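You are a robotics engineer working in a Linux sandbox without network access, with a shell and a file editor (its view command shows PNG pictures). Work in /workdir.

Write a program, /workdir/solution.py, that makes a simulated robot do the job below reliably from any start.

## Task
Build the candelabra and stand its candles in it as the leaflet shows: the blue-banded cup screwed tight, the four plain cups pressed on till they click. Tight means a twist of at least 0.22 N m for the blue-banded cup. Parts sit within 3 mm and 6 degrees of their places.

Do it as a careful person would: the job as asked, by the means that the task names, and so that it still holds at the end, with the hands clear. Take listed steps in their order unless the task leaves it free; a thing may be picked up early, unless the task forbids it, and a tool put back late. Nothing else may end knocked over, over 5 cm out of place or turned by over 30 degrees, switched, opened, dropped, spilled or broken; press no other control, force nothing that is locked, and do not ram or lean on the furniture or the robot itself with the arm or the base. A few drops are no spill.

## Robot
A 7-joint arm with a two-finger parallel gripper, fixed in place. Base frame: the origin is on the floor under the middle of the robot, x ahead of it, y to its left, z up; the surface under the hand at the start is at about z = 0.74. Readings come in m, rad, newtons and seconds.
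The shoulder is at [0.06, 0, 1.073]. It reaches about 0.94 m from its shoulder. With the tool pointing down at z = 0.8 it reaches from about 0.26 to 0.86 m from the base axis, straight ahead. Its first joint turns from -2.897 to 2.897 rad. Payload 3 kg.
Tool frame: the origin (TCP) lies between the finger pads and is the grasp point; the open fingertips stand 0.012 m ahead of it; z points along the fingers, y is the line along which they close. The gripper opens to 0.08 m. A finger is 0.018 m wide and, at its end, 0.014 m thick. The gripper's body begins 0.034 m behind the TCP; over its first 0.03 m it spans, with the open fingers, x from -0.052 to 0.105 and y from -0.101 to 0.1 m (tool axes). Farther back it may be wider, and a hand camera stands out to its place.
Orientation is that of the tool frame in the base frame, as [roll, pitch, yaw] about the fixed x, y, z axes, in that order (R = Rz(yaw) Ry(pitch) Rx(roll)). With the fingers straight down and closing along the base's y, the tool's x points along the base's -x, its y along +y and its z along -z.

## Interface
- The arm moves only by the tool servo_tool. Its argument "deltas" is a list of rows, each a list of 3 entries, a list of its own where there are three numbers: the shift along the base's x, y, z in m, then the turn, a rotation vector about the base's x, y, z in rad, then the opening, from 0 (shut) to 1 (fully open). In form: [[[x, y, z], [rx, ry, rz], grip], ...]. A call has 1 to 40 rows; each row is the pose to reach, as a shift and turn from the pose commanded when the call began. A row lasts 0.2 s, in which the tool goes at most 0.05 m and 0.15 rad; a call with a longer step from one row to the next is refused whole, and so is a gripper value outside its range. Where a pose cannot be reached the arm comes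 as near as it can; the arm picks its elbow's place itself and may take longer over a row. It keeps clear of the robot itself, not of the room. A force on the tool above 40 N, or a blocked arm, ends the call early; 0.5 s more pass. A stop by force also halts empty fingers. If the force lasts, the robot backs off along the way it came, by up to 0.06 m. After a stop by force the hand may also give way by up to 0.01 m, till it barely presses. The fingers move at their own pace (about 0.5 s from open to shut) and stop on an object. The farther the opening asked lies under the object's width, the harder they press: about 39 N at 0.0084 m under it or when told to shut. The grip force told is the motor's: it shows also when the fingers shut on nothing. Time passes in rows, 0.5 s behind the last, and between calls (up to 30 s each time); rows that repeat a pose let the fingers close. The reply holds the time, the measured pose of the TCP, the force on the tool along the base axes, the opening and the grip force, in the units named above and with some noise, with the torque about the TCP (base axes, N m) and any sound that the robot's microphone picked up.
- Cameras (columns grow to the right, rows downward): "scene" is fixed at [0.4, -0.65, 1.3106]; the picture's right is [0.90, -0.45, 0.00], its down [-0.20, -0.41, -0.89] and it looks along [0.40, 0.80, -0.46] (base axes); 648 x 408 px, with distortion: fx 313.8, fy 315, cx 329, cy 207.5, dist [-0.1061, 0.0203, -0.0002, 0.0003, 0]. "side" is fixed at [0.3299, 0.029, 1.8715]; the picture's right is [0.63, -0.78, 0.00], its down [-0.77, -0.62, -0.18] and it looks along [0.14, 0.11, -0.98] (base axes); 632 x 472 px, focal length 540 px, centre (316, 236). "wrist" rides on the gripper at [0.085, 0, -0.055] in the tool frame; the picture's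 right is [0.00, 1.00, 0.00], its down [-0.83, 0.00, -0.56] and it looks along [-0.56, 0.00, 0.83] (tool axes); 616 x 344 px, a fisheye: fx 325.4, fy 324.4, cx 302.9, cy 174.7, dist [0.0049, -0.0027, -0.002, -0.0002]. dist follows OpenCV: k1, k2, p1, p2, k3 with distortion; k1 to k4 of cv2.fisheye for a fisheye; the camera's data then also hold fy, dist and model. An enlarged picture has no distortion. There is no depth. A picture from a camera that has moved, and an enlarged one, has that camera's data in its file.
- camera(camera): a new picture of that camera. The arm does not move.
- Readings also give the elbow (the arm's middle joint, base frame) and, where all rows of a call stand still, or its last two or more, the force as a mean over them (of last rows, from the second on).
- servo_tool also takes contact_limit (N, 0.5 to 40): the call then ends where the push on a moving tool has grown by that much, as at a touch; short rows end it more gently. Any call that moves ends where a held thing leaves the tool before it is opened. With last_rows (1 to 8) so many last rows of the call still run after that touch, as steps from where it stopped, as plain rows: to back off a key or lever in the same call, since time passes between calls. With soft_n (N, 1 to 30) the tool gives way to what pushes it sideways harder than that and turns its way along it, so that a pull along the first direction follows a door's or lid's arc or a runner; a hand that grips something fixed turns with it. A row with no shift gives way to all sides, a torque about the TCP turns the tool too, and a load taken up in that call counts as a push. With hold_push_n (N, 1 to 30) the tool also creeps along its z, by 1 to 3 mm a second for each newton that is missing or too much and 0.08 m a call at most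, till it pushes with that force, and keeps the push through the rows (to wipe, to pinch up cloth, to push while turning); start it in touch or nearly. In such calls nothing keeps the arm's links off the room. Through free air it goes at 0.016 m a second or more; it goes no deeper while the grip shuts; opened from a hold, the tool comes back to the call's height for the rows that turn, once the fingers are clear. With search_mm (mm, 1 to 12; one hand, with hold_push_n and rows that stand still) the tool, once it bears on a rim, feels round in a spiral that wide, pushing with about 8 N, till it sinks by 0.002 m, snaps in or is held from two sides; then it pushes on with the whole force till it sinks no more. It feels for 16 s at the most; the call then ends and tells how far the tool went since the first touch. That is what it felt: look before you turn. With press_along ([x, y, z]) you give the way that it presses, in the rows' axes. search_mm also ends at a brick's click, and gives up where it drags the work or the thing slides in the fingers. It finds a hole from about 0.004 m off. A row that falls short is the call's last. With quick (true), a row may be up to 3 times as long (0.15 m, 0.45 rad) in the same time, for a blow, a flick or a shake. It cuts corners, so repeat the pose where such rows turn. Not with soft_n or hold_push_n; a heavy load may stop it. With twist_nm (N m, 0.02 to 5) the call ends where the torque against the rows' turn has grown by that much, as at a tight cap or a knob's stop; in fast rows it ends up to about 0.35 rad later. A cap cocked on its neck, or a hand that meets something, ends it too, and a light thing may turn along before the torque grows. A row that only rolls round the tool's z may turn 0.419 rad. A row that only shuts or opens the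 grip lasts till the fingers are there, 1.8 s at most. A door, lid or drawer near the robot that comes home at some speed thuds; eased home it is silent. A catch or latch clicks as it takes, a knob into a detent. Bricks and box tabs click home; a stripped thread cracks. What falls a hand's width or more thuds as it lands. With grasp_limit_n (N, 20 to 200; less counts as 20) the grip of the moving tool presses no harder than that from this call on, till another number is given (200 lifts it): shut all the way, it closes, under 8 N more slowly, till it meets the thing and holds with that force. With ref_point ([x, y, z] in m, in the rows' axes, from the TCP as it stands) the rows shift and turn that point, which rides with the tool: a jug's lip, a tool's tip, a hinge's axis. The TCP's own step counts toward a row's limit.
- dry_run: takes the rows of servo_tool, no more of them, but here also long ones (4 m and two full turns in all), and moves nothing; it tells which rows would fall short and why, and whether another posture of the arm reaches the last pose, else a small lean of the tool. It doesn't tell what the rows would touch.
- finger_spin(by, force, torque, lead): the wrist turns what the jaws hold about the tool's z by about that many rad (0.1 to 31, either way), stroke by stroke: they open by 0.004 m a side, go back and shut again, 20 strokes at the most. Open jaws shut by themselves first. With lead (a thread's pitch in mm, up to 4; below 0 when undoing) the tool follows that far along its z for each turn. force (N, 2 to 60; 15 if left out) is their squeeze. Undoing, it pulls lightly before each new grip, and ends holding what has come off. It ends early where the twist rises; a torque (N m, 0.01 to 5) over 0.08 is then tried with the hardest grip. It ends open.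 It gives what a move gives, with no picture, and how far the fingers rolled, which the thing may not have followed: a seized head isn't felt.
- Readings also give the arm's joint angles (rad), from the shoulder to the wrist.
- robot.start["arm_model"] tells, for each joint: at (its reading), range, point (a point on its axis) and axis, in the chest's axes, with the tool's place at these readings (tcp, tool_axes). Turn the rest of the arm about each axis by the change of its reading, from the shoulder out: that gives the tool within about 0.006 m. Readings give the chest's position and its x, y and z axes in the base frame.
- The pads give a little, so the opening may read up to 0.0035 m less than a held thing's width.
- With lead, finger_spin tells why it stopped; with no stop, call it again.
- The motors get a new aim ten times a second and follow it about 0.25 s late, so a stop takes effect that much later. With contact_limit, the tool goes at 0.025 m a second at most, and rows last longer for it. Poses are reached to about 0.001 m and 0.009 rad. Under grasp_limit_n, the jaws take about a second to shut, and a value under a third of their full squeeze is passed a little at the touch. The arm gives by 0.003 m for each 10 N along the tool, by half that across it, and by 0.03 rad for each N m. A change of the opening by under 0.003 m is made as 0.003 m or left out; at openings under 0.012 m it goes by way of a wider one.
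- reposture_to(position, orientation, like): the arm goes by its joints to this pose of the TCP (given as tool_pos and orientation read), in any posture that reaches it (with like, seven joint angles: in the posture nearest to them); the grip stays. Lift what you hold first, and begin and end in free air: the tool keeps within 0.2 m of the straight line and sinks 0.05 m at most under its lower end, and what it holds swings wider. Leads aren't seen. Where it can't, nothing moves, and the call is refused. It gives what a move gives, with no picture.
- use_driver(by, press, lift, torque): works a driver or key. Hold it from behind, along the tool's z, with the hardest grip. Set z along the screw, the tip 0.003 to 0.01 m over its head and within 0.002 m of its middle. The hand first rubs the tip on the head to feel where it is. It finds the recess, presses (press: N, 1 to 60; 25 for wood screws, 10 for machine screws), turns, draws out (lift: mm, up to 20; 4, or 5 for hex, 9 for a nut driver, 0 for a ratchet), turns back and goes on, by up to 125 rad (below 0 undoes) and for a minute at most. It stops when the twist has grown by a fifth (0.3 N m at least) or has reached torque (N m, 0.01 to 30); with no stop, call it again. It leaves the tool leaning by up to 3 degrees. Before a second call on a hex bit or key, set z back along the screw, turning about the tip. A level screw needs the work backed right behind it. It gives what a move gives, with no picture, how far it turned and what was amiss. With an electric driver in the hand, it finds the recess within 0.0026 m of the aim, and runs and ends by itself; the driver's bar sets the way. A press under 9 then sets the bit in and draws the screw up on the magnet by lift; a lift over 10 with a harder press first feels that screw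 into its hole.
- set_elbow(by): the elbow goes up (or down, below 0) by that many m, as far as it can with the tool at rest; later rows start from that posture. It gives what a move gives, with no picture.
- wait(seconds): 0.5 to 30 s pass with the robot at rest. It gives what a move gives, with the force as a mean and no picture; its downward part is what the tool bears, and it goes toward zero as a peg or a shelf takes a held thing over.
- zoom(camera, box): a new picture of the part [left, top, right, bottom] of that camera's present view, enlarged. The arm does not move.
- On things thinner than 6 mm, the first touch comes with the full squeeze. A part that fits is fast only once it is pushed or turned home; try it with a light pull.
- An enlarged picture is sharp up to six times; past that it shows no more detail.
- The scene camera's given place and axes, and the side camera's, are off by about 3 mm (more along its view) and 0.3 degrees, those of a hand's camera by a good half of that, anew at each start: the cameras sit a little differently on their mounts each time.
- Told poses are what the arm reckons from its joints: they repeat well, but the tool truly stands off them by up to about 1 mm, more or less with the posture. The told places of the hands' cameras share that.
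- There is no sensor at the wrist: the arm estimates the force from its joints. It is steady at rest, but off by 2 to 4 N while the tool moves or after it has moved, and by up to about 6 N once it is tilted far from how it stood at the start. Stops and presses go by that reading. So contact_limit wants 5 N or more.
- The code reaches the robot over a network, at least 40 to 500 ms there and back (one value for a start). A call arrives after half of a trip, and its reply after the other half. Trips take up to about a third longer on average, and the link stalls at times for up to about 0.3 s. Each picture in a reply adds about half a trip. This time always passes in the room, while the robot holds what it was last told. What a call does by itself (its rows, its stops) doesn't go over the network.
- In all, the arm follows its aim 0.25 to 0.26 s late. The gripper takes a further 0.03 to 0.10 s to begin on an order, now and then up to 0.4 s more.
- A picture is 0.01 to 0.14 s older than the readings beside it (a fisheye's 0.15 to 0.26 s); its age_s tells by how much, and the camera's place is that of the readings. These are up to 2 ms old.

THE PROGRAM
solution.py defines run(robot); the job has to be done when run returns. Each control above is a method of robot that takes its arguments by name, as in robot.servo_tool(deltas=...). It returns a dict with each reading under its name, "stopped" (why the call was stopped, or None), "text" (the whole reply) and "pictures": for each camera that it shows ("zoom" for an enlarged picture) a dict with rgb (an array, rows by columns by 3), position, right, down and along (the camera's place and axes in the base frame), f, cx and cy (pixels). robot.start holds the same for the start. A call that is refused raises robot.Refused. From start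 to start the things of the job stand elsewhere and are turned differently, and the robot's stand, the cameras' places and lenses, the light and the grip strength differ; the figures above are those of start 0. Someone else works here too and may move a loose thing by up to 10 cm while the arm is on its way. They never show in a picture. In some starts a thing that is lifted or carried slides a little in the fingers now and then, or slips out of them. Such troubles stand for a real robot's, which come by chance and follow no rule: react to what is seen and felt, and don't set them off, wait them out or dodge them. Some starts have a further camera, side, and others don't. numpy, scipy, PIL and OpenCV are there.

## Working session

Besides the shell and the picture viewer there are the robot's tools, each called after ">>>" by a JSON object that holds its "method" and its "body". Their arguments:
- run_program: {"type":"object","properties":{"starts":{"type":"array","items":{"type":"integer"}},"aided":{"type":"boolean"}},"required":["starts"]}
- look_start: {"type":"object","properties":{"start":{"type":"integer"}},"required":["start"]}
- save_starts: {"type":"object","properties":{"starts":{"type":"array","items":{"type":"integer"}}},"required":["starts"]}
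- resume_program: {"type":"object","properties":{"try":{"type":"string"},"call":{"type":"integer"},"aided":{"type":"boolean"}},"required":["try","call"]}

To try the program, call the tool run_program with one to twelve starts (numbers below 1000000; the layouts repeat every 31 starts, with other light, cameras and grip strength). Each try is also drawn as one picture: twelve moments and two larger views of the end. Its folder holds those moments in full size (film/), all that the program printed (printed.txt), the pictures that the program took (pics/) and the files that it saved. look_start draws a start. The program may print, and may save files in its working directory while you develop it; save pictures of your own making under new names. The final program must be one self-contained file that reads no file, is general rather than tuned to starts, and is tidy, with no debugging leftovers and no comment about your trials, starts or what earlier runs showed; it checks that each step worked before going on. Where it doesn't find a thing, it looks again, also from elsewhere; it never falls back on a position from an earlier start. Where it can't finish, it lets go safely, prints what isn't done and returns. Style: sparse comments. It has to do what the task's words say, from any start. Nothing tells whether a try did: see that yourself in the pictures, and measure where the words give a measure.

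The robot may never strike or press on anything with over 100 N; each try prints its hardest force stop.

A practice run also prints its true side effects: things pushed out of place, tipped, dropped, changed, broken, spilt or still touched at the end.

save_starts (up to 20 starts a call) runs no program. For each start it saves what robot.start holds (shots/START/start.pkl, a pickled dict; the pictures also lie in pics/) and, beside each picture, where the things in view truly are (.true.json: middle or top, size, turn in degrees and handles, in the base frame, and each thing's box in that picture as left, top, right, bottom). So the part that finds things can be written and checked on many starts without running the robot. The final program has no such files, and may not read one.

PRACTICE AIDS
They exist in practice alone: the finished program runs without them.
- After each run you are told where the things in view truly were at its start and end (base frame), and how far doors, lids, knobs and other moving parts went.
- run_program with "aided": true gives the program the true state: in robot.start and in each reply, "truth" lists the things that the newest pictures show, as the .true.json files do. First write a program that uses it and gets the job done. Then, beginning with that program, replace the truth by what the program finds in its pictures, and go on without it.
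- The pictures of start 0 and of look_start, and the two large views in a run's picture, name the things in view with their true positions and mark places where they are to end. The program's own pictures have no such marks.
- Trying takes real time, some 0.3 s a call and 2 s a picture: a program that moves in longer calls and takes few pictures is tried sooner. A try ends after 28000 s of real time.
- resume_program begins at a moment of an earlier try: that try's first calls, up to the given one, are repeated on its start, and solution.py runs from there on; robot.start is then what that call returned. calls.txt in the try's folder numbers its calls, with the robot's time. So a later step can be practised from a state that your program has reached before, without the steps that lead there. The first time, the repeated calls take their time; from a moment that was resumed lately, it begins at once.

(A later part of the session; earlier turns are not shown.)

>>> {"method": "run_program", "body": {"starts": [0,1,2,3,5,6,9,12], "aided": true}}

```text
start 0: the program ran to its end; ended at 23 s after 24 calls; force stops 0; side effects: none; picture: runs/009_start0/film.png
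truly, at the start (base frame, m): candelabra foot middle [0.506, 0.229, 0.834], turned 52.0 degrees; china stem middle [0.679, -0.179, 0.775], turned -27.0 degrees; brass collar middle [0.274, 0.164, 0.747], turned -10.0 degrees; four-armed branch middle [0.582, 0.012, 0.765], turned -48.0 degrees; china ball middle [0.428, 0.095, 0.756], turned 6.0 degrees; drip pan middle [0.175, 0.404, 0.765], turned -45.0 degrees; blue taper candle middle [0.793, 0.054, 0.796], turned -48.0 degrees; drip pan middle [0.237, 0.343, 0.765], turned -45.0 degrees; blue taper candle middle [0.828, 0.014, 0.796], turned -48.0 degrees; drip pan middle [0.298, 0.281, 0.765], turned -45.0 degrees; blue taper candle middle [0.863, -0.025, 0.796], turned -48.0 degrees; drip pan middle [0.261, 0.429, 0.765], turned -45.0 degrees; blue taper candle middle [0.722, 0.133, 0.796], turned -48.0 degrees; drip pan middle [0.323, 0.367, 0.765], turned -45.0 degrees; cream taper candle middle [0.757, 0.093, 0.796], turned -48.0 degrees; plain brass cup middle [0.383, 0.588, 0.754], turned 131.0 degrees
truly, at the end (base frame, m): candelabra foot middle [0.506, 0.229, 0.834], turned 52.0 degrees; china stem middle [0.679, -0.179, 0.775], turned -27.0 degrees; brass collar middle [0.274, 0.164, 0.747], turned -10.0 degrees; four-armed branch middle [0.582, 0.012, 0.765], turned -48.0 degrees; china ball middle [0.428, 0.095, 0.756], turned 6.0 degrees; drip pan middle [0.175, 0.404, 0.765], turned -45.0 degrees; blue taper candle middle [0.793, 0.054, 0.796], turned -48.0 degrees; drip pan middle [0.237, 0.343, 0.765], turned -45.0 degrees; blue taper candle middle [0.828, 0.014, 0.796], turned -48.0 degrees; drip pan middle [0.298, 0.281, 0.765], turned -45.0 degrees; blue taper candle middle [0.863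, -0.025, 0.796], turned -48.0 degrees; drip pan middle [0.261, 0.429, 0.765], turned -45.0 degrees; blue taper candle middle [0.722, 0.133, 0.796], turned -48.0 degrees; drip pan middle [0.323, 0.367, 0.765], turned -45.0 degrees; cream taper candle middle [0.757, 0.093, 0.796], turned -48.0 degrees; plain brass cup middle [0.383, 0.588, 0.754], turned 131.0 degrees
W 0.08
W 0.0239
 t 22.8 p [-0.0636  0.5171  1.0763] err [-0.1865  0.167  -0.4296] [ 3.4022 -2.497  -3.1685] F [2.5, 0.1, -0.4] T [0.03, 0.16, -0.02] w 0.0797 0.0 q [0.984, 0.066, 1.028, 2.04, -0.653, 1.321, -1.031]

start 1: the program ran to its end; ended at 24 s after 24 calls; force stops 0; side effects: none; picture: runs/009_start1/film.png
truly, at the start (base frame, m): candelabra foot middle [0.454, 0.297, 0.834], turned -133.0 degrees; china stem middle [0.796, -0.032, 0.775], turned -27.0 degrees; brass collar middle [0.354, 0.209, 0.747], turned 113.0 degrees; four-armed branch middle [0.644, 0.055, 0.765], turned 1.0 degrees; china ball middle [0.42, 0.178, 0.756], turned -80.0 degrees; drip pan middle [0.149, 0.438, 0.765], turned -44.0 degrees; blue taper candle middle [0.723, 0.26, 0.796], turned -39.0 degrees; drip pan middle [0.212, 0.377, 0.765], turned -44.0 degrees; blue taper candle middle [0.764, 0.226, 0.796], turned -39.0 degrees; drip pan middle [0.275, 0.317, 0.765], turned -44.0 degrees; blue taper candle middle [0.805, 0.192, 0.796], turned -39.0 degrees; drip pan middle [0.234, 0.464, 0.765], turned -44.0 degrees; blue taper candle middle [0.641, 0.327, 0.796], turned -39.0 degrees; drip pan middle [0.298, 0.403, 0.765], turned -44.0 degrees; cream taper candle middle [0.682, 0.293, 0.796], turned -39.0 degrees; plain brass cup middle [0.311, 0.599, 0.754], turned -143.0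 degrees
truly, at the end (base frame, m): candelabra foot middle [0.454, 0.297, 0.834], turned -133.0 degrees; china stem middle [0.796, -0.032, 0.775], turned -27.0 degrees; brass collar middle [0.354, 0.209, 0.747], turned 113.0 degrees; four-armed branch middle [0.644, 0.055, 0.765], turned 1.0 degrees; china ball middle [0.42, 0.178, 0.756], turned -80.0 degrees; drip pan middle [0.149, 0.438, 0.765], turned -44.0 degrees; blue taper candle middle [0.723, 0.26, 0.796], turned -39.0 degrees; drip pan middle [0.212, 0.377, 0.765], turned -44.0 degrees; blue taper candle middle [0.764, 0.226, 0.796], turned -39.0 degrees; drip pan middle [0.275, 0.317, 0.765], turned -44.0 degrees; blue taper candle middle [0.805, 0.192, 0.796], turned -39.0 degrees; drip pan middle [0.234, 0.464, 0.765], turned -44.0 degrees; blue taper candle middle [0.641, 0.327, 0.796], turned -39.0 degrees; drip pan middle [0.298, 0.403, 0.765], turned -44.0 degrees; cream taper candle middle [0.682, 0.293, 0.796], turned -39.0 degrees; plain brass cup middle [0.311, 0.599, 0.754], turned -143.0 degrees
W 0.08
W 0.0246
 t 23.7 p [-0.1501  0.4879  1.077 ] err [-0.2373 -0.3707  0.2704] [ 2.5402 -3.3582 -2.876 ] F [0.1, -0.2, 0.7] T [-0.07, 0.07, 0.19] w 0.08 0.1 q [0.974, 0.098, 1.223, 2.035, -0.682, 1.344, -1.012]

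start 2: the program ran to its end; ended at 25 s after 24 calls; force stops 0; side effects: none; picture: runs/009_start2/film.png
truly, at the start (base frame, m): candelabra foot middle [0.537, 0.437, 0.834], turned -7.0 degrees; china stem middle [0.716, -0.009, 0.775], turned 73.0 degrees; brass collar middle [0.384, 0.384, 0.747], turned 120.0 degrees; four-armed branch middle [0.612, 0.159, 0.765], turned 0.0 degrees; china ball middle [0.429, 0.285, 0.756], turned 168.0 degrees; drip pan middle [0.138, 0.597, 0.765], turned -52.0 degrees; blue taper candle middle [0.76, 0.288, 0.796], turned -35.0 degrees; drip pan middle [0.192, 0.529, 0.765], turned -52.0 degrees; blue taper candle middle [0.803, 0.258, 0.796], turned -35.0 degrees; drip pan middle [0.246, 0.461, 0.765], turned -52.0 degrees; blue taper candle middle [0.847, 0.228, 0.796], turned -35.0 degrees; drip pan middle [0.226, 0.612, 0.765], turned -52.0 degrees; blue taper candle middle [0.672, 0.348, 0.796], turned -35.0 degrees; drip pan middle [0.281, 0.543, 0.765], turned -52.0 degrees; cream taper candle middle [0.716, 0.318, 0.796], turned -35.0 degrees; plain brass cup middle [0.405, 0.461, 0.754], turned 172.0 degrees
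truly, at the end (base frame, m): candelabra foot middle [0.537, 0.437, 0.834], turned -7.0 degrees; china stem middle [0.716, -0.009, 0.775], turned 73.0 degrees; brass collar middle [0.384, 0.384, 0.747], turned 120.0 degrees; four-armed branch middle [0.612, 0.159, 0.765], turned 0.0 degrees; china ball middle [0.429, 0.285, 0.756], turned 168.0 degrees; drip pan middle [0.138, 0.597, 0.765], turned -52.0 degrees; blue taper candle middle [0.76, 0.288, 0.796], turned -35.0 degrees; drip pan middle [0.192, 0.529, 0.765], turned -52.0 degrees; blue taper candle middle [0.803, 0.258, 0.796], turned -35.0 degrees; drip pan middle [0.246, 0.461, 0.765], turned -52.0 degrees; blue taper candle middle [0.847, 0.228, 0.796], turned -35.0 degrees; drip pan middle [0.226, 0.612, 0.765], turned -52.0 degrees; blue taper candle middle [0.672, 0.348, 0.796], turned -35.0 degrees; drip pan middle [0.281, 0.543, 0.765], turned -52.0 degrees; cream taper candle middle [0.716, 0.318, 0.796], turned -35.0 degrees; plain brass cup middle [0.405, 0.461, 0.754], turned 172.0 degrees
W 0.0799
W 0.0244
 t 25.1 p [-0.1956  0.4653  1.0766] err [-0.0277 -0.6758 -0.1296] [1.1982 0.547  2.3922] F [0.4, 1.0, 2.0] T [-0.25, 0.21, 0.07] w 0.0799 0.1 q [0.874, 0.258, 1.482, 2.023, -0.815, 1.436, -0.929]

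start 3: the program ran to its end; ended at 30 s after 24 calls; force stops 0; side effects: none; picture: runs/009_start3/film.png
truly, at the start (base frame, m): candelabra foot middle [0.45, 0.397, 0.834], turned -30.0 degrees; china stem middle [0.829, 0.267, 0.775], turned -103.0 degrees; brass collar middle [-0.004, 0.515, 0.747], turned -138.0 degrees; four-armed branch middle [0.511, 0.167, 0.765], turned -127.0 degrees; china ball middle [0.333, 0.31, 0.756], turned 43.0 degrees; drip pan middle [0.069, 0.581, 0.765], turned -45.0 degrees; blue taper candle middle [0.689, 0.244, 0.796], turned -45.0 degrees; drip pan middle [0.131, 0.52, 0.765], turned -45.0 degrees; blue taper candle middle [0.727, 0.207, 0.796], turned -45.0 degrees; drip pan middle [0.192, 0.458, 0.765], turned -45.0 degrees; blue taper candle middle [0.764, 0.169, 0.796], turned -45.0 degrees; drip pan middle [0.155, 0.606, 0.765], turned -45.0 degrees; blue taper candle middle [0.614, 0.319, 0.796], turned -45.0 degrees; drip pan middle [0.217, 0.544, 0.765], turned -45.0 degrees; cream taper candle middle [0.652, 0.282, 0.796], turned -45.0 degrees; plain brass cup middle [0.155, 0.691, 0.762], turned 106.0 degrees
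truly, at the end (base frame, m): candelabra foot middle [0.45, 0.397, 0.834], turned -30.0 degrees; china stem middle [0.829, 0.267, 0.775], turned -103.0 degrees; brass collar middle [-0.004, 0.515, 0.747], turned -138.0 degrees; four-armed branch middle [0.511, 0.167, 0.765], turned -127.0 degrees; china ball middle [0.333, 0.31, 0.756], turned 43.0 degrees; drip pan middle [0.069, 0.581, 0.765], turned -45.0 degrees; blue taper candle middle [0.689, 0.244, 0.796], turned -45.0 degrees; drip pan middle [0.131, 0.52, 0.765], turned -45.0 degrees; blue taper candle middle [0.727, 0.207, 0.796], turned -45.0 degrees; drip pan middle [0.192, 0.458, 0.765], turned -45.0 degrees; blue taper candle middle [0.764, 0.169, 0.796], turned -45.0 degrees; drip pan middle [0.155, 0.606, 0.765], turned -45.0 degrees; blue taper candle middle [0.614, 0.319, 0.796], turned -45.0 degrees; drip pan middle [0.217, 0.544, 0.765], turned -45.0 degrees; cream taper candle middle [0.652, 0.282, 0.796], turned -45.0 degrees; plain brass cup middle [0.155, 0.691, 0.762], turned 106.0 degrees
W 0.08
W 0.0244
 t 29.1 p [-0.2198  0.4519  1.0769] err [-0.0686  0.014   0.1704] [ 2.5505 -2.0557 -1.2359] F [1.2, 0.6, 1.0] T [0.09, 0.4, -0.06] w 0.0795 0.1 q [0.918, 0.368, 1.536, 2.011, -0.901, 1.513, -0.873]

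start 5: the program ran to its end; ended at 22 s after 24 calls; force stops 0; side effects: none; picture: runs/009_start5/film.png
truly, at the start (base frame, m): candelabra foot middle [0.69, -0.112, 0.834], turned -168.0 degrees; china stem middle [0.553, -0.53, 0.775], turned -20.0 degrees; brass collar middle [0.802, -0.166, 0.747], turned 96.0 degrees; four-armed branch middle [0.549, -0.344, 0.765], turned 111.0 degrees; china ball middle [0.518, -0.162, 0.756], turned 16.0 degrees; drip pan middle [0.591, 0.244, 0.765], turned -86.0 degrees; blue taper candle middle [0.751, -0.387, 0.796], turned -99.0 degrees; drip pan middle [0.597, 0.157, 0.765], turned -86.0 degrees; blue taper candle middle [0.742, -0.439, 0.796], turned -99.0 degrees; drip pan middle [0.603, 0.07, 0.765], turned -86.0 degrees; blue taper candle middle [0.734, -0.491, 0.796], turned -99.0 degrees; drip pan middle [0.672, 0.206, 0.765], turned -86.0 degrees; blue taper candle middle [0.768, -0.282, 0.796], turned -99.0 degrees; drip pan middle [0.678, 0.118, 0.765], turned -86.0 degrees; cream taper candle middle [0.76, -0.334, 0.796], turned -99.0 degrees; plain brass cup middle [0.59, 0.344, 0.754], turned 67.0 degrees
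truly, at the end (base frame, m): candelabra foot middle [0.69, -0.112, 0.834], turned -168.0 degrees; china stem middle [0.553, -0.53, 0.775], turned -20.0 degrees; brass collar middle [0.802, -0.166, 0.747], turned 96.0 degrees; four-armed branch middle [0.549, -0.344, 0.765], turned 111.0 degrees; china ball middle [0.518, -0.162, 0.756], turned 16.0 degrees; drip pan middle [0.591, 0.244, 0.765], turned -86.0 degrees; blue taper candle middle [0.751, -0.387, 0.796], turned -99.0 degrees; drip pan middle [0.597, 0.157, 0.765], turned -86.0 degrees; blue taper candle middle [0.742, -0.439, 0.796], turned -99.0 degrees; drip pan middle [0.603, 0.07, 0.765], turned -86.0 degrees; blue taper candle middle [0.734, -0.491, 0.796], turned -99.0 degrees; drip pan middle [0.672, 0.206, 0.765], turned -86.0 degrees; blue taper candle middle [0.768, -0.282, 0.796], turned -99.0 degrees; drip pan middle [0.678, 0.118, 0.765], turned -86.0 degrees; cream taper candle middle [0.76, -0.334, 0.796], turned -99.0 degrees; plain brass cup middle [0.59, 0.344, 0.754], turned 67.0 degrees
W 0.08
W 0.0239
 t 21.6 p [0.2747 0.486  1.077 ] err [-0.0351 -0.1476  0.2704] [ 0.2212 -2.384   1.9955] F [0.2, -0.2, -1.1] T [-0.09, 0.17, 0.07] w 0.08 0.1 q [0.442, 0.052, 0.915, 2.044, -0.639, 1.312, -1.047]

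start 6: the program ran to its end; ended at 24 s after 24 calls; force stops 0; side effects: none; picture: runs/009_start6/film.png
truly, at the start (base frame, m): candelabra foot middle [0.6, 0.462, 0.834], turned 105.0 degrees; china stem middle [0.766, 0.006, 0.775], turned 0.0 degrees; brass collar middle [0.425, 0.405, 0.747], turned -71.0 degrees; four-armed branch middle [0.637, 0.149, 0.765], turned -156.0 degrees; china ball middle [0.468, 0.345, 0.756], turned 47.0 degrees; drip pan middle [0.179, 0.594, 0.765], turned -45.0 degrees; blue taper candle middle [0.8, 0.242, 0.796], turned -47.0 degrees; drip pan middle [0.24, 0.532, 0.765], turned -45.0 degrees; blue taper candle middle [0.836, 0.203, 0.796], turned -47.0 degrees; drip pan middle [0.301, 0.47, 0.765], turned -45.0 degrees; blue taper candle middle [0.872, 0.164, 0.796], turned -47.0 degrees; drip pan middle [0.264, 0.618, 0.765], turned -45.0 degrees; blue taper candle middle [0.728, 0.321, 0.796], turned -47.0 degrees; drip pan middle [0.326, 0.555, 0.765], turned -45.0 degrees; cream taper candle middle [0.764, 0.282, 0.796], turned -47.0 degrees; plain brass cup middle [0.293, 0.677, 0.762], turned 150.0 degrees
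truly, at the end (base frame, m): candelabra foot middle [0.6, 0.462, 0.834], turned 105.0 degrees; china stem middle [0.766, 0.006, 0.775], turned 0.0 degrees; brass collar middle [0.425, 0.405, 0.747], turned -71.0 degrees; four-armed branch middle [0.637, 0.149, 0.765], turned -156.0 degrees; china ball middle [0.468, 0.345, 0.756], turned 47.0 degrees; drip pan middle [0.179, 0.594, 0.765], turned -45.0 degrees; blue taper candle middle [0.8, 0.242, 0.796], turned -47.0 degrees; drip pan middle [0.24, 0.532, 0.765], turned -45.0 degrees; blue taper candle middle [0.836, 0.203, 0.796], turned -47.0 degrees; drip pan middle [0.301, 0.47, 0.765], turned -45.0 degrees; blue taper candle middle [0.872, 0.164, 0.796], turned -47.0 degrees; drip pan middle [0.264, 0.618, 0.765], turned -45.0 degrees; blue taper candle middle [0.728, 0.321, 0.796], turned -47.0 degrees; drip pan middle [0.326, 0.555, 0.765], turned -45.0 degrees; cream taper candle middle [0.764, 0.282, 0.796], turned -47.0 degrees; plain brass cup middle [0.293, 0.677, 0.762], turned 150.0 degrees
W 0.08
W 0.0238
 t 23.8 p [-0.1793  0.474   1.0764] err [ 0.3073 -0.3828 -0.3296] [ 1.9782 -1.3488 -5.6546] F [3.4, 0.9, 0.9] T [0.08, 0.35, 0.12] w 0.08 0.0 q [0.866, 0.22, 1.44, 2.023, -0.784, 1.417, -0.942]

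start 9: the program ran to its end; ended at 24 s after 24 calls; force stops 0; side effects: none; picture: runs/009_start9/film.png
truly, at the start (base frame, m): candelabra foot middle [0.358, 0.235, 0.834], turned 144.0 degrees; china stem middle [0.663, -0.024, 0.775], turned -33.0 degrees; brass collar middle [0.459, 0.408, 0.747], turned -167.0 degrees; four-armed branch middle [0.541, 0.088, 0.765], turned 0.0 degrees; china ball middle [0.232, 0.278, 0.756], turned -85.0 degrees; drip pan middle [0.044, 0.503, 0.765], turned -36.0 degrees; blue taper candle middle [0.68, 0.209, 0.796], turned -37.0 degrees; drip pan middle [0.114, 0.452, 0.765], turned -36.0 degrees; blue taper candle middle [0.722, 0.177, 0.796], turned -37.0 degrees; drip pan middle [0.184, 0.401, 0.765], turned -36.0 degrees; blue taper candle middle [0.764, 0.145, 0.796], turned -37.0 degrees; drip pan middle [0.125, 0.541, 0.765], turned -36.0 degrees; blue taper candle middle [0.595, 0.274, 0.796], turned -37.0 degrees; drip pan middle [0.196, 0.489, 0.765], turned -36.0 degrees; cream taper candle middle [0.637, 0.241, 0.796], turned -37.0 degrees; plain brass cup middle [0.335, 0.446, 0.754], turned 116.0 degrees
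truly, at the end (base frame, m): candelabra foot middle [0.358, 0.235, 0.834], turned 144.0 degrees; china stem middle [0.663, -0.024, 0.775], turned -33.0 degrees; brass collar middle [0.459, 0.408, 0.747], turned -167.0 degrees; four-armed branch middle [0.541, 0.088, 0.765], turned 0.0 degrees; china ball middle [0.232, 0.278, 0.756], turned -85.0 degrees; drip pan middle [0.044, 0.503, 0.765], turned -36.0 degrees; blue taper candle middle [0.68, 0.209, 0.796], turned -37.0 degrees; drip pan middle [0.114, 0.452, 0.765], turned -36.0 degrees; blue taper candle middle [0.722, 0.177, 0.796], turned -37.0 degrees; drip pan middle [0.184, 0.401, 0.765], turned -36.0 degrees; blue taper candle middle [0.764, 0.145, 0.796], turned -37.0 degrees; drip pan middle [0.125, 0.541, 0.765], turned -36.0 degrees; blue taper candle middle [0.595, 0.274, 0.796], turned -37.0 degrees; drip pan middle [0.196, 0.489, 0.765], turned -36.0 degrees; cream taper candle middle [0.637, 0.241, 0.796], turned -37.0 degrees; plain brass cup middle [0.335, 0.446, 0.754], turned 116.0 degrees
W 0.08
W 0.0238
 t 23.4 p [-0.1609  0.483   1.0764] err [-0.4379 -0.5774 -0.3296] [ 2.9594 -4.2392 -1.6873] F [-0.8, 3.3, -0.4] T [-0.09, -0.15, -0.38] w 0.08 0.1 q [0.916, 0.133, 1.318, 2.033, -0.716, 1.363, -0.991]

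start 12: the program ran to its end; ended at 23 s after 24 calls; force stops 0; side effects: none; picture: runs/009_start12/film.png
truly, at the start (base frame, m): candelabra foot middle [0.478, 0.445, 0.834], turned -59.0 degrees; china stem middle [0.831, 0.216, 0.775], turned -15.0 degrees; brass collar middle [0.423, 0.338, 0.747], turned -1.0 degrees; four-armed branch middle [0.576, 0.124, 0.765], turned 0.0 degrees; china ball middle [0.453, 0.26, 0.756], turned -116.0 degrees; drip pan middle [0.09, 0.593, 0.765], turned -44.0 degrees; blue taper candle middle [0.725, 0.209, 0.796], turned -45.0 degrees; drip pan middle [0.153, 0.533, 0.765], turned -44.0 degrees; blue taper candle middle [0.762, 0.171, 0.796], turned -45.0 degrees; drip pan middle [0.215, 0.473, 0.765], turned -44.0 degrees; blue taper candle middle [0.8, 0.134, 0.796], turned -45.0 degrees; drip pan middle [0.175, 0.62, 0.765], turned -44.0 degrees; blue taper candle middle [0.65, 0.284, 0.796], turned -45.0 degrees; drip pan middle [0.238, 0.559, 0.765], turned -44.0 degrees; cream taper candle middle [0.687, 0.246, 0.796], turned -45.0 degrees; plain brass cup middle [0.336, 0.393, 0.754], turned -159.0 degrees
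truly, at the end (base frame, m): candelabra foot middle [0.478, 0.445, 0.834], turned -59.0 degrees; china stem middle [0.831, 0.216, 0.775], turned -15.0 degrees; brass collar middle [0.423, 0.338, 0.747], turned -1.0 degrees; four-armed branch middle [0.576, 0.124, 0.765], turned 0.0 degrees; china ball middle [0.453, 0.26, 0.756], turned -116.0 degrees; drip pan middle [0.09, 0.593, 0.765], turned -44.0 degrees; blue taper candle middle [0.725, 0.209, 0.796], turned -45.0 degrees; drip pan middle [0.153, 0.533, 0.765], turned -44.0 degrees; blue taper candle middle [0.762, 0.171, 0.796], turned -45.0 degrees; drip pan middle [0.215, 0.473, 0.765], turned -44.0 degrees; blue taper candle middle [0.8, 0.134, 0.796], turned -45.0 degrees; drip pan middle [0.175, 0.62, 0.765], turned -44.0 degrees; blue taper candle middle [0.65, 0.284, 0.796], turned -45.0 degrees; drip pan middle [0.238, 0.559, 0.765], turned -44.0 degrees; cream taper candle middle [0.687, 0.246, 0.796], turned -45.0 degrees; plain brass cup middle [0.336, 0.393, 0.754], turned -159.0 degrees
W 0.0799
W 0.0241
 t 22.4 p [-0.23    0.4457  1.0768] err [-0.2255  0.1875  0.0704] [-2.1186  1.1174 -0.4089] F [-0.7, -0.3, 0.9] T [-0.12, -0.09, 0.0] w 0.0795 0.1 q [0.942, 0.401, 1.548, 2.004, -0.92, 1.538, -0.864]
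```

```bash
cd /workdir; ls; ls dev runs; cat dev/lib0.py dev/k0.py
```

```text
dev
pics
runs
shots
solution.py
start0
dev:
exp.py
fing.py
hand.py
k0.py
lib0.py
m_scene_0.png
m_scene_1.png
m_scene_2.png
m_side_0.png
m_side_1.png
m_side_2.png
m_wrist_0.png
m_wrist_1.png
m_wrist_2.png
mont.py
rect.py
t.png
t2.png
t3.png
t4.png
tile.py
tr.py

runs:
002_start0
003_start0
004_start0
005_start0
006_start0
007_start0
008_start0
008_start31
009_start0
009_start1
009_start12
009_start2
009_start3
009_start5
009_start6
009_start9
import numpy as np, cv2, time, pickle
from scipy.spatial.transform import Rotation as Rot
np.set_printoptions(precision=4, suppress=True, linewidth=160)
Z=np.array([0,0,1.])
def unit(v):
    v=np.asarray(v,float); return v/np.linalg.norm(v)
def rotv(v): return Rot.from_rotvec(v).as_matrix()
def logv(R): return Rot.from_matrix(R).as_rotvec()
def pose_of(r): return np.array(r['tool_pos']), Rot.from_euler('xyz',r['orientation']).as_matrix()
DOWN=np.diag([-1.,1,-1])
def toolR(az,tilt=0.):
    # az: heading of -x tool axis; tilt>0 leans z toward heading (camera goes under), <0 camera on top
    return rotv(Z*az)@rotv([0,-tilt,0])@DOWN
class Arm:
    def __init__(s,robot):
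        s.robot=robot; s.r=robot.start; s.p,s.R=pose_of(s.r); s.g=1.
    def move(s,p=None,R=None,g=None,v=0.04,w=0.12,hold=0,**kw):
        p=s.p if p is None else np.array(p,float); R=s.R if R is None else R
        if g is not None: s.g=g
        d=p-s.p; rv=logv(R@s.R.T)
        n=max(1,int(np.ceil(max(np.linalg.norm(d)/v,np.linalg.norm(rv)/w))))
        if n+hold>40:
            s.move(s.p+d/2,rotv(rv/2)@s.R,v=v,w=w,**kw); return s.move(p,R,v=v,w=w,hold=hold,**kw)
        rows=[[(d*(i+1)/n).tolist(),(rv*(i+1)/n).tolist(),float(s.g)] for i in range(n)]
        rows+= [rows[-1]]*hold
        s.r=s.robot.servo_tool(deltas=rows,**kw)
        s.p,s.R=p,R
        mp,mR=pose_of(s.r)
        if s.r['stopped'] or np.linalg.norm(mp-p)>0.006:
            print('STOP',(s.r['stopped'] or s.r['text'].split('elbow')[1])[:150]); s.p,s.R=mp,mR
        return s.r
    def show(s,tag=''):
        mp,mR=pose_of(s.r)
        print(tag,'t',s.r['time'],'p',mp,'err',(mp-s.p)*1e3,logv(mR@s.R.T)*1e3,'F',s.r['contact_force'],'T',s.r['torque'],'w',s.r['width'],s.r['grip_force'],'q',s.r['joint angles'])
def cam_pose(target,dist,az,tilt):
    R=toolR(az,tilt)
    along=R@np.array([-0.562,0,0.827])
    c=np.array(target)-along*dist
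    return c-R@np.array([0.085,0,-0.055]),R
def fish_px(p,R,X):
    c=p+R@np.array([0.085,0,-0.055]); d=R.T@(np.array(X)-c)
    x=d[1]; y=d@np.array([-0.827,0,-0.562]); z=d@np.array([-0.562,0,0.827])
    r=np.hypot(x,y)+1e-12; th=np.arctan2(r,z)
    return 302.9+325.4*th*x/r,174.7+324.4*th*y/r,np.linalg.norm(d)
def zoom_at(a,X,rad):
    p,R=pose_of(a.r); u,v,d=fish_px(p,R,X); h=max(325*rad/d,20)
    return a.robot.zoom(camera='wrist',box=[int(max(0,u-h)),int(max(0,v-h)),int(min(616,u+h)),int(min(344,v+h))])
def hop(a,p,R,h=1.06):
    a.move([a.p[0],a.p[1],max(h,a.p[2])]); a.move([p[0],p[1],max(h,p[2])],R); a.move(p,R,hold=2)
class Chain:
    def __init__(self, start):
        m = start['arm_model']
        chest = np.array(start['chest position'])
        self.at = np.array(m['at']); self.axis = np.array([unit(a) for a in m['axis']])
        self.point = np.array(m['point']) + chest
        self.low, self.high = np.array(m['range']).T
        self.p0, self.R0 = pose_of(start)
        self.K = np.array([np.cross(np.eye(3), a) for a in self.axis])
    def forward(self, q):
        q = np.atleast_2d(q); n = len(q)
        R = np.tile(np.eye(3), (n, 1, 1)); t = np.zeros((n, 3))
        pts = np.empty((n, 7, 3)); axes = np.empty((n, 7, 3))
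        for i in range(7):
            pts[:, i] = R @ self.point[i] + t; axes[:, i] = R @ self.axis[i]
            d = (q[:, i] - self.at[i])[:, None, None]; K = self.K[i]
            R = R @ (np.eye(3) + np.sin(d) * K + (1 - np.cos(d)) * (K @ K))
            t = pts[:, i] - R @ self.point[i]
        return R @ self.p0 + t, R @ self.R0, pts, axes
    def solve(self, p, R, q=None, steps=60, pull=0.25):
        p = np.atleast_2d(p); R = R.reshape(-1, 3, 3)
        if q is None:
            phi = np.arctan2(p[:, 1], p[:, 0] - 0.06)
            az = np.arctan2(-R[:, 0, 1], R[:, 1, 1])
            mid = (self.low[6] + self.high[6]) / 2
            q = np.tile([0, 0.1, 0, 2.0, 0, 1.0, 0.], (len(p), 1)); q[:, 0] = phi
            q[:, 6] = mid + (phi - az - mid + np.pi) % (2 * np.pi) - np.pi
        q = np.array(np.broadcast_to(q, (len(p), 7)))
        for k in range(steps + 1):
            fp, fR, pts, axes = self.forward(q)
            e = np.hstack([p - fp, 0.25 * Rot.from_matrix(R @ fR.transpose(0, 2, 1)).as_rotvec()])
            if k == steps: break
            J = np.concatenate([np.cross(axes, fp[:, None] - pts), 0.25 * axes], 2)
            Ji = J @ np.linalg.inv(J.transpose(0, 2, 1) @ J + 1e-4 * np.eye(6))
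            want = np.clip(self.low + 0.4 - q, 0, None) - np.clip(q - self.high + 0.4, 0, None)
            want = 2 * want; want[:, 2] -= 0.5 * q[:, 2]
            want *= pull * (k < steps - 6)
            dq = want + (Ji @ (e - (want[:, None] @ J)[:, 0])[..., None])[..., 0]
            dq /= np.maximum(1, np.abs(dq).max(1, keepdims=True) / 0.25)
            q = np.clip(q + dq, self.low + 0.02, self.high - 0.02)
        slack = np.minimum(q - self.low, self.high - q).min(1)
        return q, np.where(np.linalg.norm(e, axis=1) < 1e-3, slack, -1)
def repost(a,p,R):
    q,s=a.ch.solve(np.array(p,float),R); 
    r=a.robot.reposture_to(position=list(map(float,p)),orientation=Rot.from_matrix(R).as_euler('xyz').tolist(),like=q[0].tolist())
    a.r=r; a.p,a.R=np.array(p,float),R; pass
def tru(a,name):
    return [t for t in a.robot.camera(camera='wrist')['truth'] if name in t['name']]
def st(a,name): print('   TRUTH',[(t['name'][:9],t['centre'],t['tilt'],t['yaw']) for t in tru(a,name)])
def brief(a,tag,name):
    t=tru(a,name)[0]; p,R=pose_of(a.r)
    print(tag,'t',a.r['time'],'z %.4f'%p[2],'w',a.r['width'],a.r['grip_force'],'F',a.r['contact_force'],'rel',(np.array(t['centre'])-p)*1e3,'tilt',t['tilt'],a.r['stopped'] or '')
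    return t
```

```bash
cd /workdir; cat dev/exp.py; cat dev/tile.py dev/rect.py; ls runs/009_start0/pics; cat runs/009_start0/printed.txt | head -50
```

```text
def run(robot):
    a=Arm(robot); a.ch=Chain(robot.start)
    phi0=np.arctan2(a.p[1],a.p[0]-0.06)
    def pose(phi):
        R=toolR(phi+np.pi/2,-0.597); c=np.array([0.06+0.53*np.cos(phi),0.53*np.sin(phi),1.17])
        return c-R@np.array([0.085,0,-0.055]),R
    a.move([a.p[0],a.p[1],1.08])
    f=tru(a,'foot')[0]['centre']; pf=np.arctan2(f[1],f[0]-0.06)
    for k,phi in enumerate(pf+np.radians(np.arange(-54,73,18))):
        p,R=pose(phi)
        if k==0: repost(a,p,R); a.move(hold=1)
        else: a.move(p,R,hold=1)
        robot.camera(camera='wrist')
        if k==3:
            robot.zoom(camera='wrist',box=[120,235,220,335]); robot.zoom(camera='wrist',box=[390,235,490,335]); print('W',a.r['width'])
            a.move(g=0.3,hold=2); robot.zoom(camera='wrist',box=[205,215,405,344]); print('W',a.r['width']); a.move(g=1)
    a.show()
import sys,cv2,numpy as np,os
out=sys.argv[1]; nc=int(sys.argv[2]); fs=sys.argv[3:]
sc=float(os.environ.get('SC',1))
ims=[cv2.imread(f) for f in fs]
ims=[cv2.resize(i,None,fx=sc,fy=sc,interpolation=cv2.INTER_AREA if sc<1 else cv2.INTER_CUBIC) for i in ims]
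H=max(i.shape[0] for i in ims); W=max(i.shape[1] for i in ims)
nr=(len(ims)+nc-1)//nc
c=np.zeros((H*nr,W*nc,3),np.uint8)
for k,i in enumerate(ims):
    i=i.copy(); cv2.putText(i,os.path.basename(fs[k])[:-4],(3,14),0,0.5,(0,255,0),1)
    c[k//nc*H:k//nc*H+i.shape[0],k%nc*W:k%nc*W+i.shape[1]]=i
cv2.imwrite(out,c)
import json,cv2,numpy as np,sys
def load(f):
    c=json.load(open(f+'.json')); im=cv2.imread(f+'.png')
    return im,c
def proj(c,X):
    d=X-np.array(c['position']); z=d@np.array(c['along'])
    return c['cx']+c['f']*(d@np.array(c['right']))/z-0.5,c['cy']+c['f']*(d@np.array(c['down']))/z-0.5
def rect(f,O,ur,vr,s,U=None,V=(0,0,1),step=5):
    im,c=load(f); O=np.array(O,float); V=np.array(V,float)
    if U is None:
        d=O-np.array(c['position']); U=np.cross(d,V); U/=np.linalg.norm(U)
    U=np.array(U,float)
    u=np.arange(ur[0],ur[1],1/s); v=np.arange(vr[1],vr[0],-1/s)
    X=O+u[None,:,None]*U*1e-3+v[:,None,None]*V*1e-3
    x,y=proj(c,X); o=cv2.remap(im,x.astype('f4'),y.astype('f4'),cv2.INTER_CUBIC)
    g=o.copy()
    for k in range(int(np.ceil(ur[0]/step))*step,ur[1],step):
        p=int(round((k-ur[0])*s)); cv2.line(g,(p,0),(p,9999),(0,0,255) if k%(2*step)==0 else (0,255,0),1)
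        if k%(2*step)==0: cv2.putText(o,str(k),(p+2,10),0,0.4,(255,0,255),1)
    for k in range(int(np.ceil(vr[0]/step))*step,vr[1],step):
        p=int(round((vr[1]-k)*s)); cv2.line(g,(0,p),(9999,p),(0,0,255) if k%(2*step)==0 else (0,255,0),1)
        if k%(2*step)==0: cv2.putText(o,str(k),(0,p-2),0,0.4,(255,0,255),1)
    return cv2.addWeighted(o,0.75,g,0.25,0)
def row(ims):
    H=max(i.shape[0] for i in ims)
    return np.hstack([np.pad(i,((0,H-i.shape[0]),(0,4),(0,0))) for i in ims])
def col(ims):
    W=max(i.shape[1] for i in ims)
    return np.vstack([np.pad(i,((0,4),(0,W-i.shape[1]),(0,0))) for i in ims])
if __name__=='__main__':
    P='runs/004_start0/pics/'
    a=np.radians(131-90)
    r1=row([rect(P+'004_zoom',[0.679,-0.179,0.74],(-32,32),(-8,78),6),
      rect(P+'029_zoom',[0.793,0.054,0.74],(-20,20),(15,112),5.3),
      rect(P+'036_zoom',[0.506,0.229,0.74],(-70,70),(-40,46),6)])
    r2=row([rect(P+'021_zoom',[0.582,0.012,0.74],(-20,110),(-5,60),6),
      rect(P+'035_zoom',[0.506,0.229,0.74],(-12,12),(160,196),10),
      rect(P+'071_zoom',[0.383,0.588,0.754],(-20,20),(-22,22),9,U=(np.cos(a+np.pi/2),np.sin(a+np.pi/2),0),V=(np.cos(a),np.sin(a),0))])
    cv2.imwrite('dev/t.png',col([r1,r2]))
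000_scene.json
000_scene.png
000_side.json
000_side.png
000_wrist.json
000_wrist.png
002_wrist.json
002_wrist.png
005_wrist.json
005_wrist.png
008_wrist.json
008_wrist.png
010_wrist.json
010_wrist.png
012_wrist.json
012_wrist.png
013_zoom.json
013_zoom.png
014_zoom.json
014_zoom.png
017_zoom.json
017_zoom.png
020_wrist.json
020_wrist.png
023_wrist.json
023_wrist.png
025_wrist.json
025_wrist.png
027_wrist.json
027_wrist.png
W 0.08
W 0.0239
 t 22.8 p [-0.0636  0.5171  1.0763] err [-0.1865  0.167  -0.4296] [ 3.4022 -2.497  -3.1685] F [2.5, 0.1, -0.4] T [0.03, 0.16, -0.02] w 0.0797 0.0 q [0.984, 0.066, 1.028, 2.04, -0.653, 1.321, -1.031]
```

```bash
cd /workdir; python dev/tile.py dev/t.png 2 $(ls runs/009_start0/pics/*_wrist.png | tail -8); cat runs/009_start0/pics/012_wrist.json; cat runs/009_start0/pics/013_zoom.json; cat shots/0/pics/000_wrist.true.json | head -c 3000
```

```text
{"position": [0.5318, 0.243, 1.169], "right": [-0.8904, -0.4554, 0.0004], "down": [-0.4554, 0.8904, -0.0033], "along": [0.0011, -0.0032, -1.0], "f": 325.4, "cx": 302.9, "cy": 174.7, "fy": 324.4, "dist": [0.0049, -0.0027, -0.002, -0.0002], "model": "fisheye", "age_s": 0.19}{"position": [0.5319, 0.2428, 1.169], "right": [-0.8905, -0.4551, 0.0004], "down": [-0.4551, 0.8905, -0.0031], "along": [0.001, -0.003, -1.0], "f": 1425.8, "cx": 991.6, "cy": -265.2, "age_s": 0.196}{"time_s": 0.0, "things": [{"name": "candelabra foot", "centre": [0.506, 0.229, 0.834], "size": [0.126, 0.126, 0.189], "yaw": 52.0, "tilt": 0, "foot_top_z": [0.74, 0.929], "box": [480, 36, 626, 176]}, {"name": "china stem", "centre": [0.679, -0.179, 0.775], "size": [0.054, 0.054, 0.07], "yaw": -27.0, "tilt": 0, "foot_top_z": [0.74, 0.81], "box": [195, 190, 238, 242]}, {"name": "brass collar", "centre": [0.274, 0.164, 0.747], "size":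 [0.032, 0.032, 0.014], "yaw": -10.0, "tilt": 0, "foot_top_z": [0.74, 0.754], "box": [488, -117, 539, -70]}, {"name": "four-armed branch", "centre": [0.582, 0.012, 0.765], "size": [0.2, 0.2, 0.052], "yaw": -48.0, "tilt": 0, "foot_top_z": [0.739, 0.79], "box": [304, 86, 447, 208]}, {"name": "china ball", "centre": [0.428, 0.095, 0.756], "size": [0.037, 0.037, 0.032], "yaw": 6.0, "tilt": 0, "foot_top_z": [0.74, 0.772], "box": [435, 2, 475, 42]}, {"name": "drip pan", "centre": [0.175, 0.404, 0.765], "size": [0.056, 0.053, 0.01], "yaw": -45.0, "tilt": 0, "foot_top_z": [0.76, 0.77]}, {"name": "blue taper candle", "centre": [0.793, 0.054, 0.796], "size": [0.021, 0.021, 0.1], "yaw": -48.0, "tilt": 0, "foot_top_z": [0.746, 0.846], "box": [370, 261, 395, 312]}, {"name": "drip pan", "centre": [0.237, 0.343, 0.765], "size": [0.056, 0.053, 0.01], "yaw": -45.0, "tilt": 0, "foot_top_z": [0.76, 0.77], "box": [605, -77, 622, -50]}, {"name": "blue taper candle", "centre": [0.828, 0.014, 0.796], "size": [0.021, 0.021, 0.1], "yaw": -48.0, "tilt": 0, "foot_top_z": [0.746, 0.846], "box": [345, 276, 365, 325]}, {"name": "drip pan", "centre": [0.298, 0.281, 0.765], "size": [0.056, 0.053, 0.01], "yaw": -45.0, "tilt": 0, "foot_top_z": [0.76, 0.77], "box": [561, -82, 622, -7]}, {"name": "blue taper candle", "centre": [0.863, -0.025, 0.796], "size": [0.021, 0.021, 0.1], "yaw": -48.0, "tilt": 0, "foot_top_z": [0.746, 0.846], "box": [320, 290, 336, 334]}, {"name": "drip pan", "centre": [0.261, 0.429, 0.765], "size": [0.056, 0.053, 0.01], "yaw": -45.0, "tilt": 0, "foot_top_z": [0.76, 0.77]}, {"name": "blue taper candle", "centre": [0.722, 0.133, 0.796], "size": [0.021, 0.021, 0.1], "yaw": -48.0, "tilt": 0, "foot_top_z": [0.746, 0.846], "box": [430, 227, 456, 258]}, {"name": "drip pan", "centre": [0.323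, 0.367, 0.765], "size": [0.056, 0.053, 0.01], "yaw": -45.0, "tilt": 0, "foot_top_z": [0.76, 0.77], "box": [601, -42, 650, 27]}, {"name": "cream taper candle", "centre": [0.757, 0.093, 0.796], "size": [0.021, 0.021, 0.1], "yaw": -48.0, "tilt": 0, "foot_top_z": [0.746, 0.846], "box": [398, 244, 424, 294]}, {"name": "plain brass cup", "centre": [0.383, 0.588, 0.754], "size": [0.031, 0.03, 0.038], "yaw": 131.0, "tilt": 87, "foot_top_z": [0.738, 0.77]}]}
```

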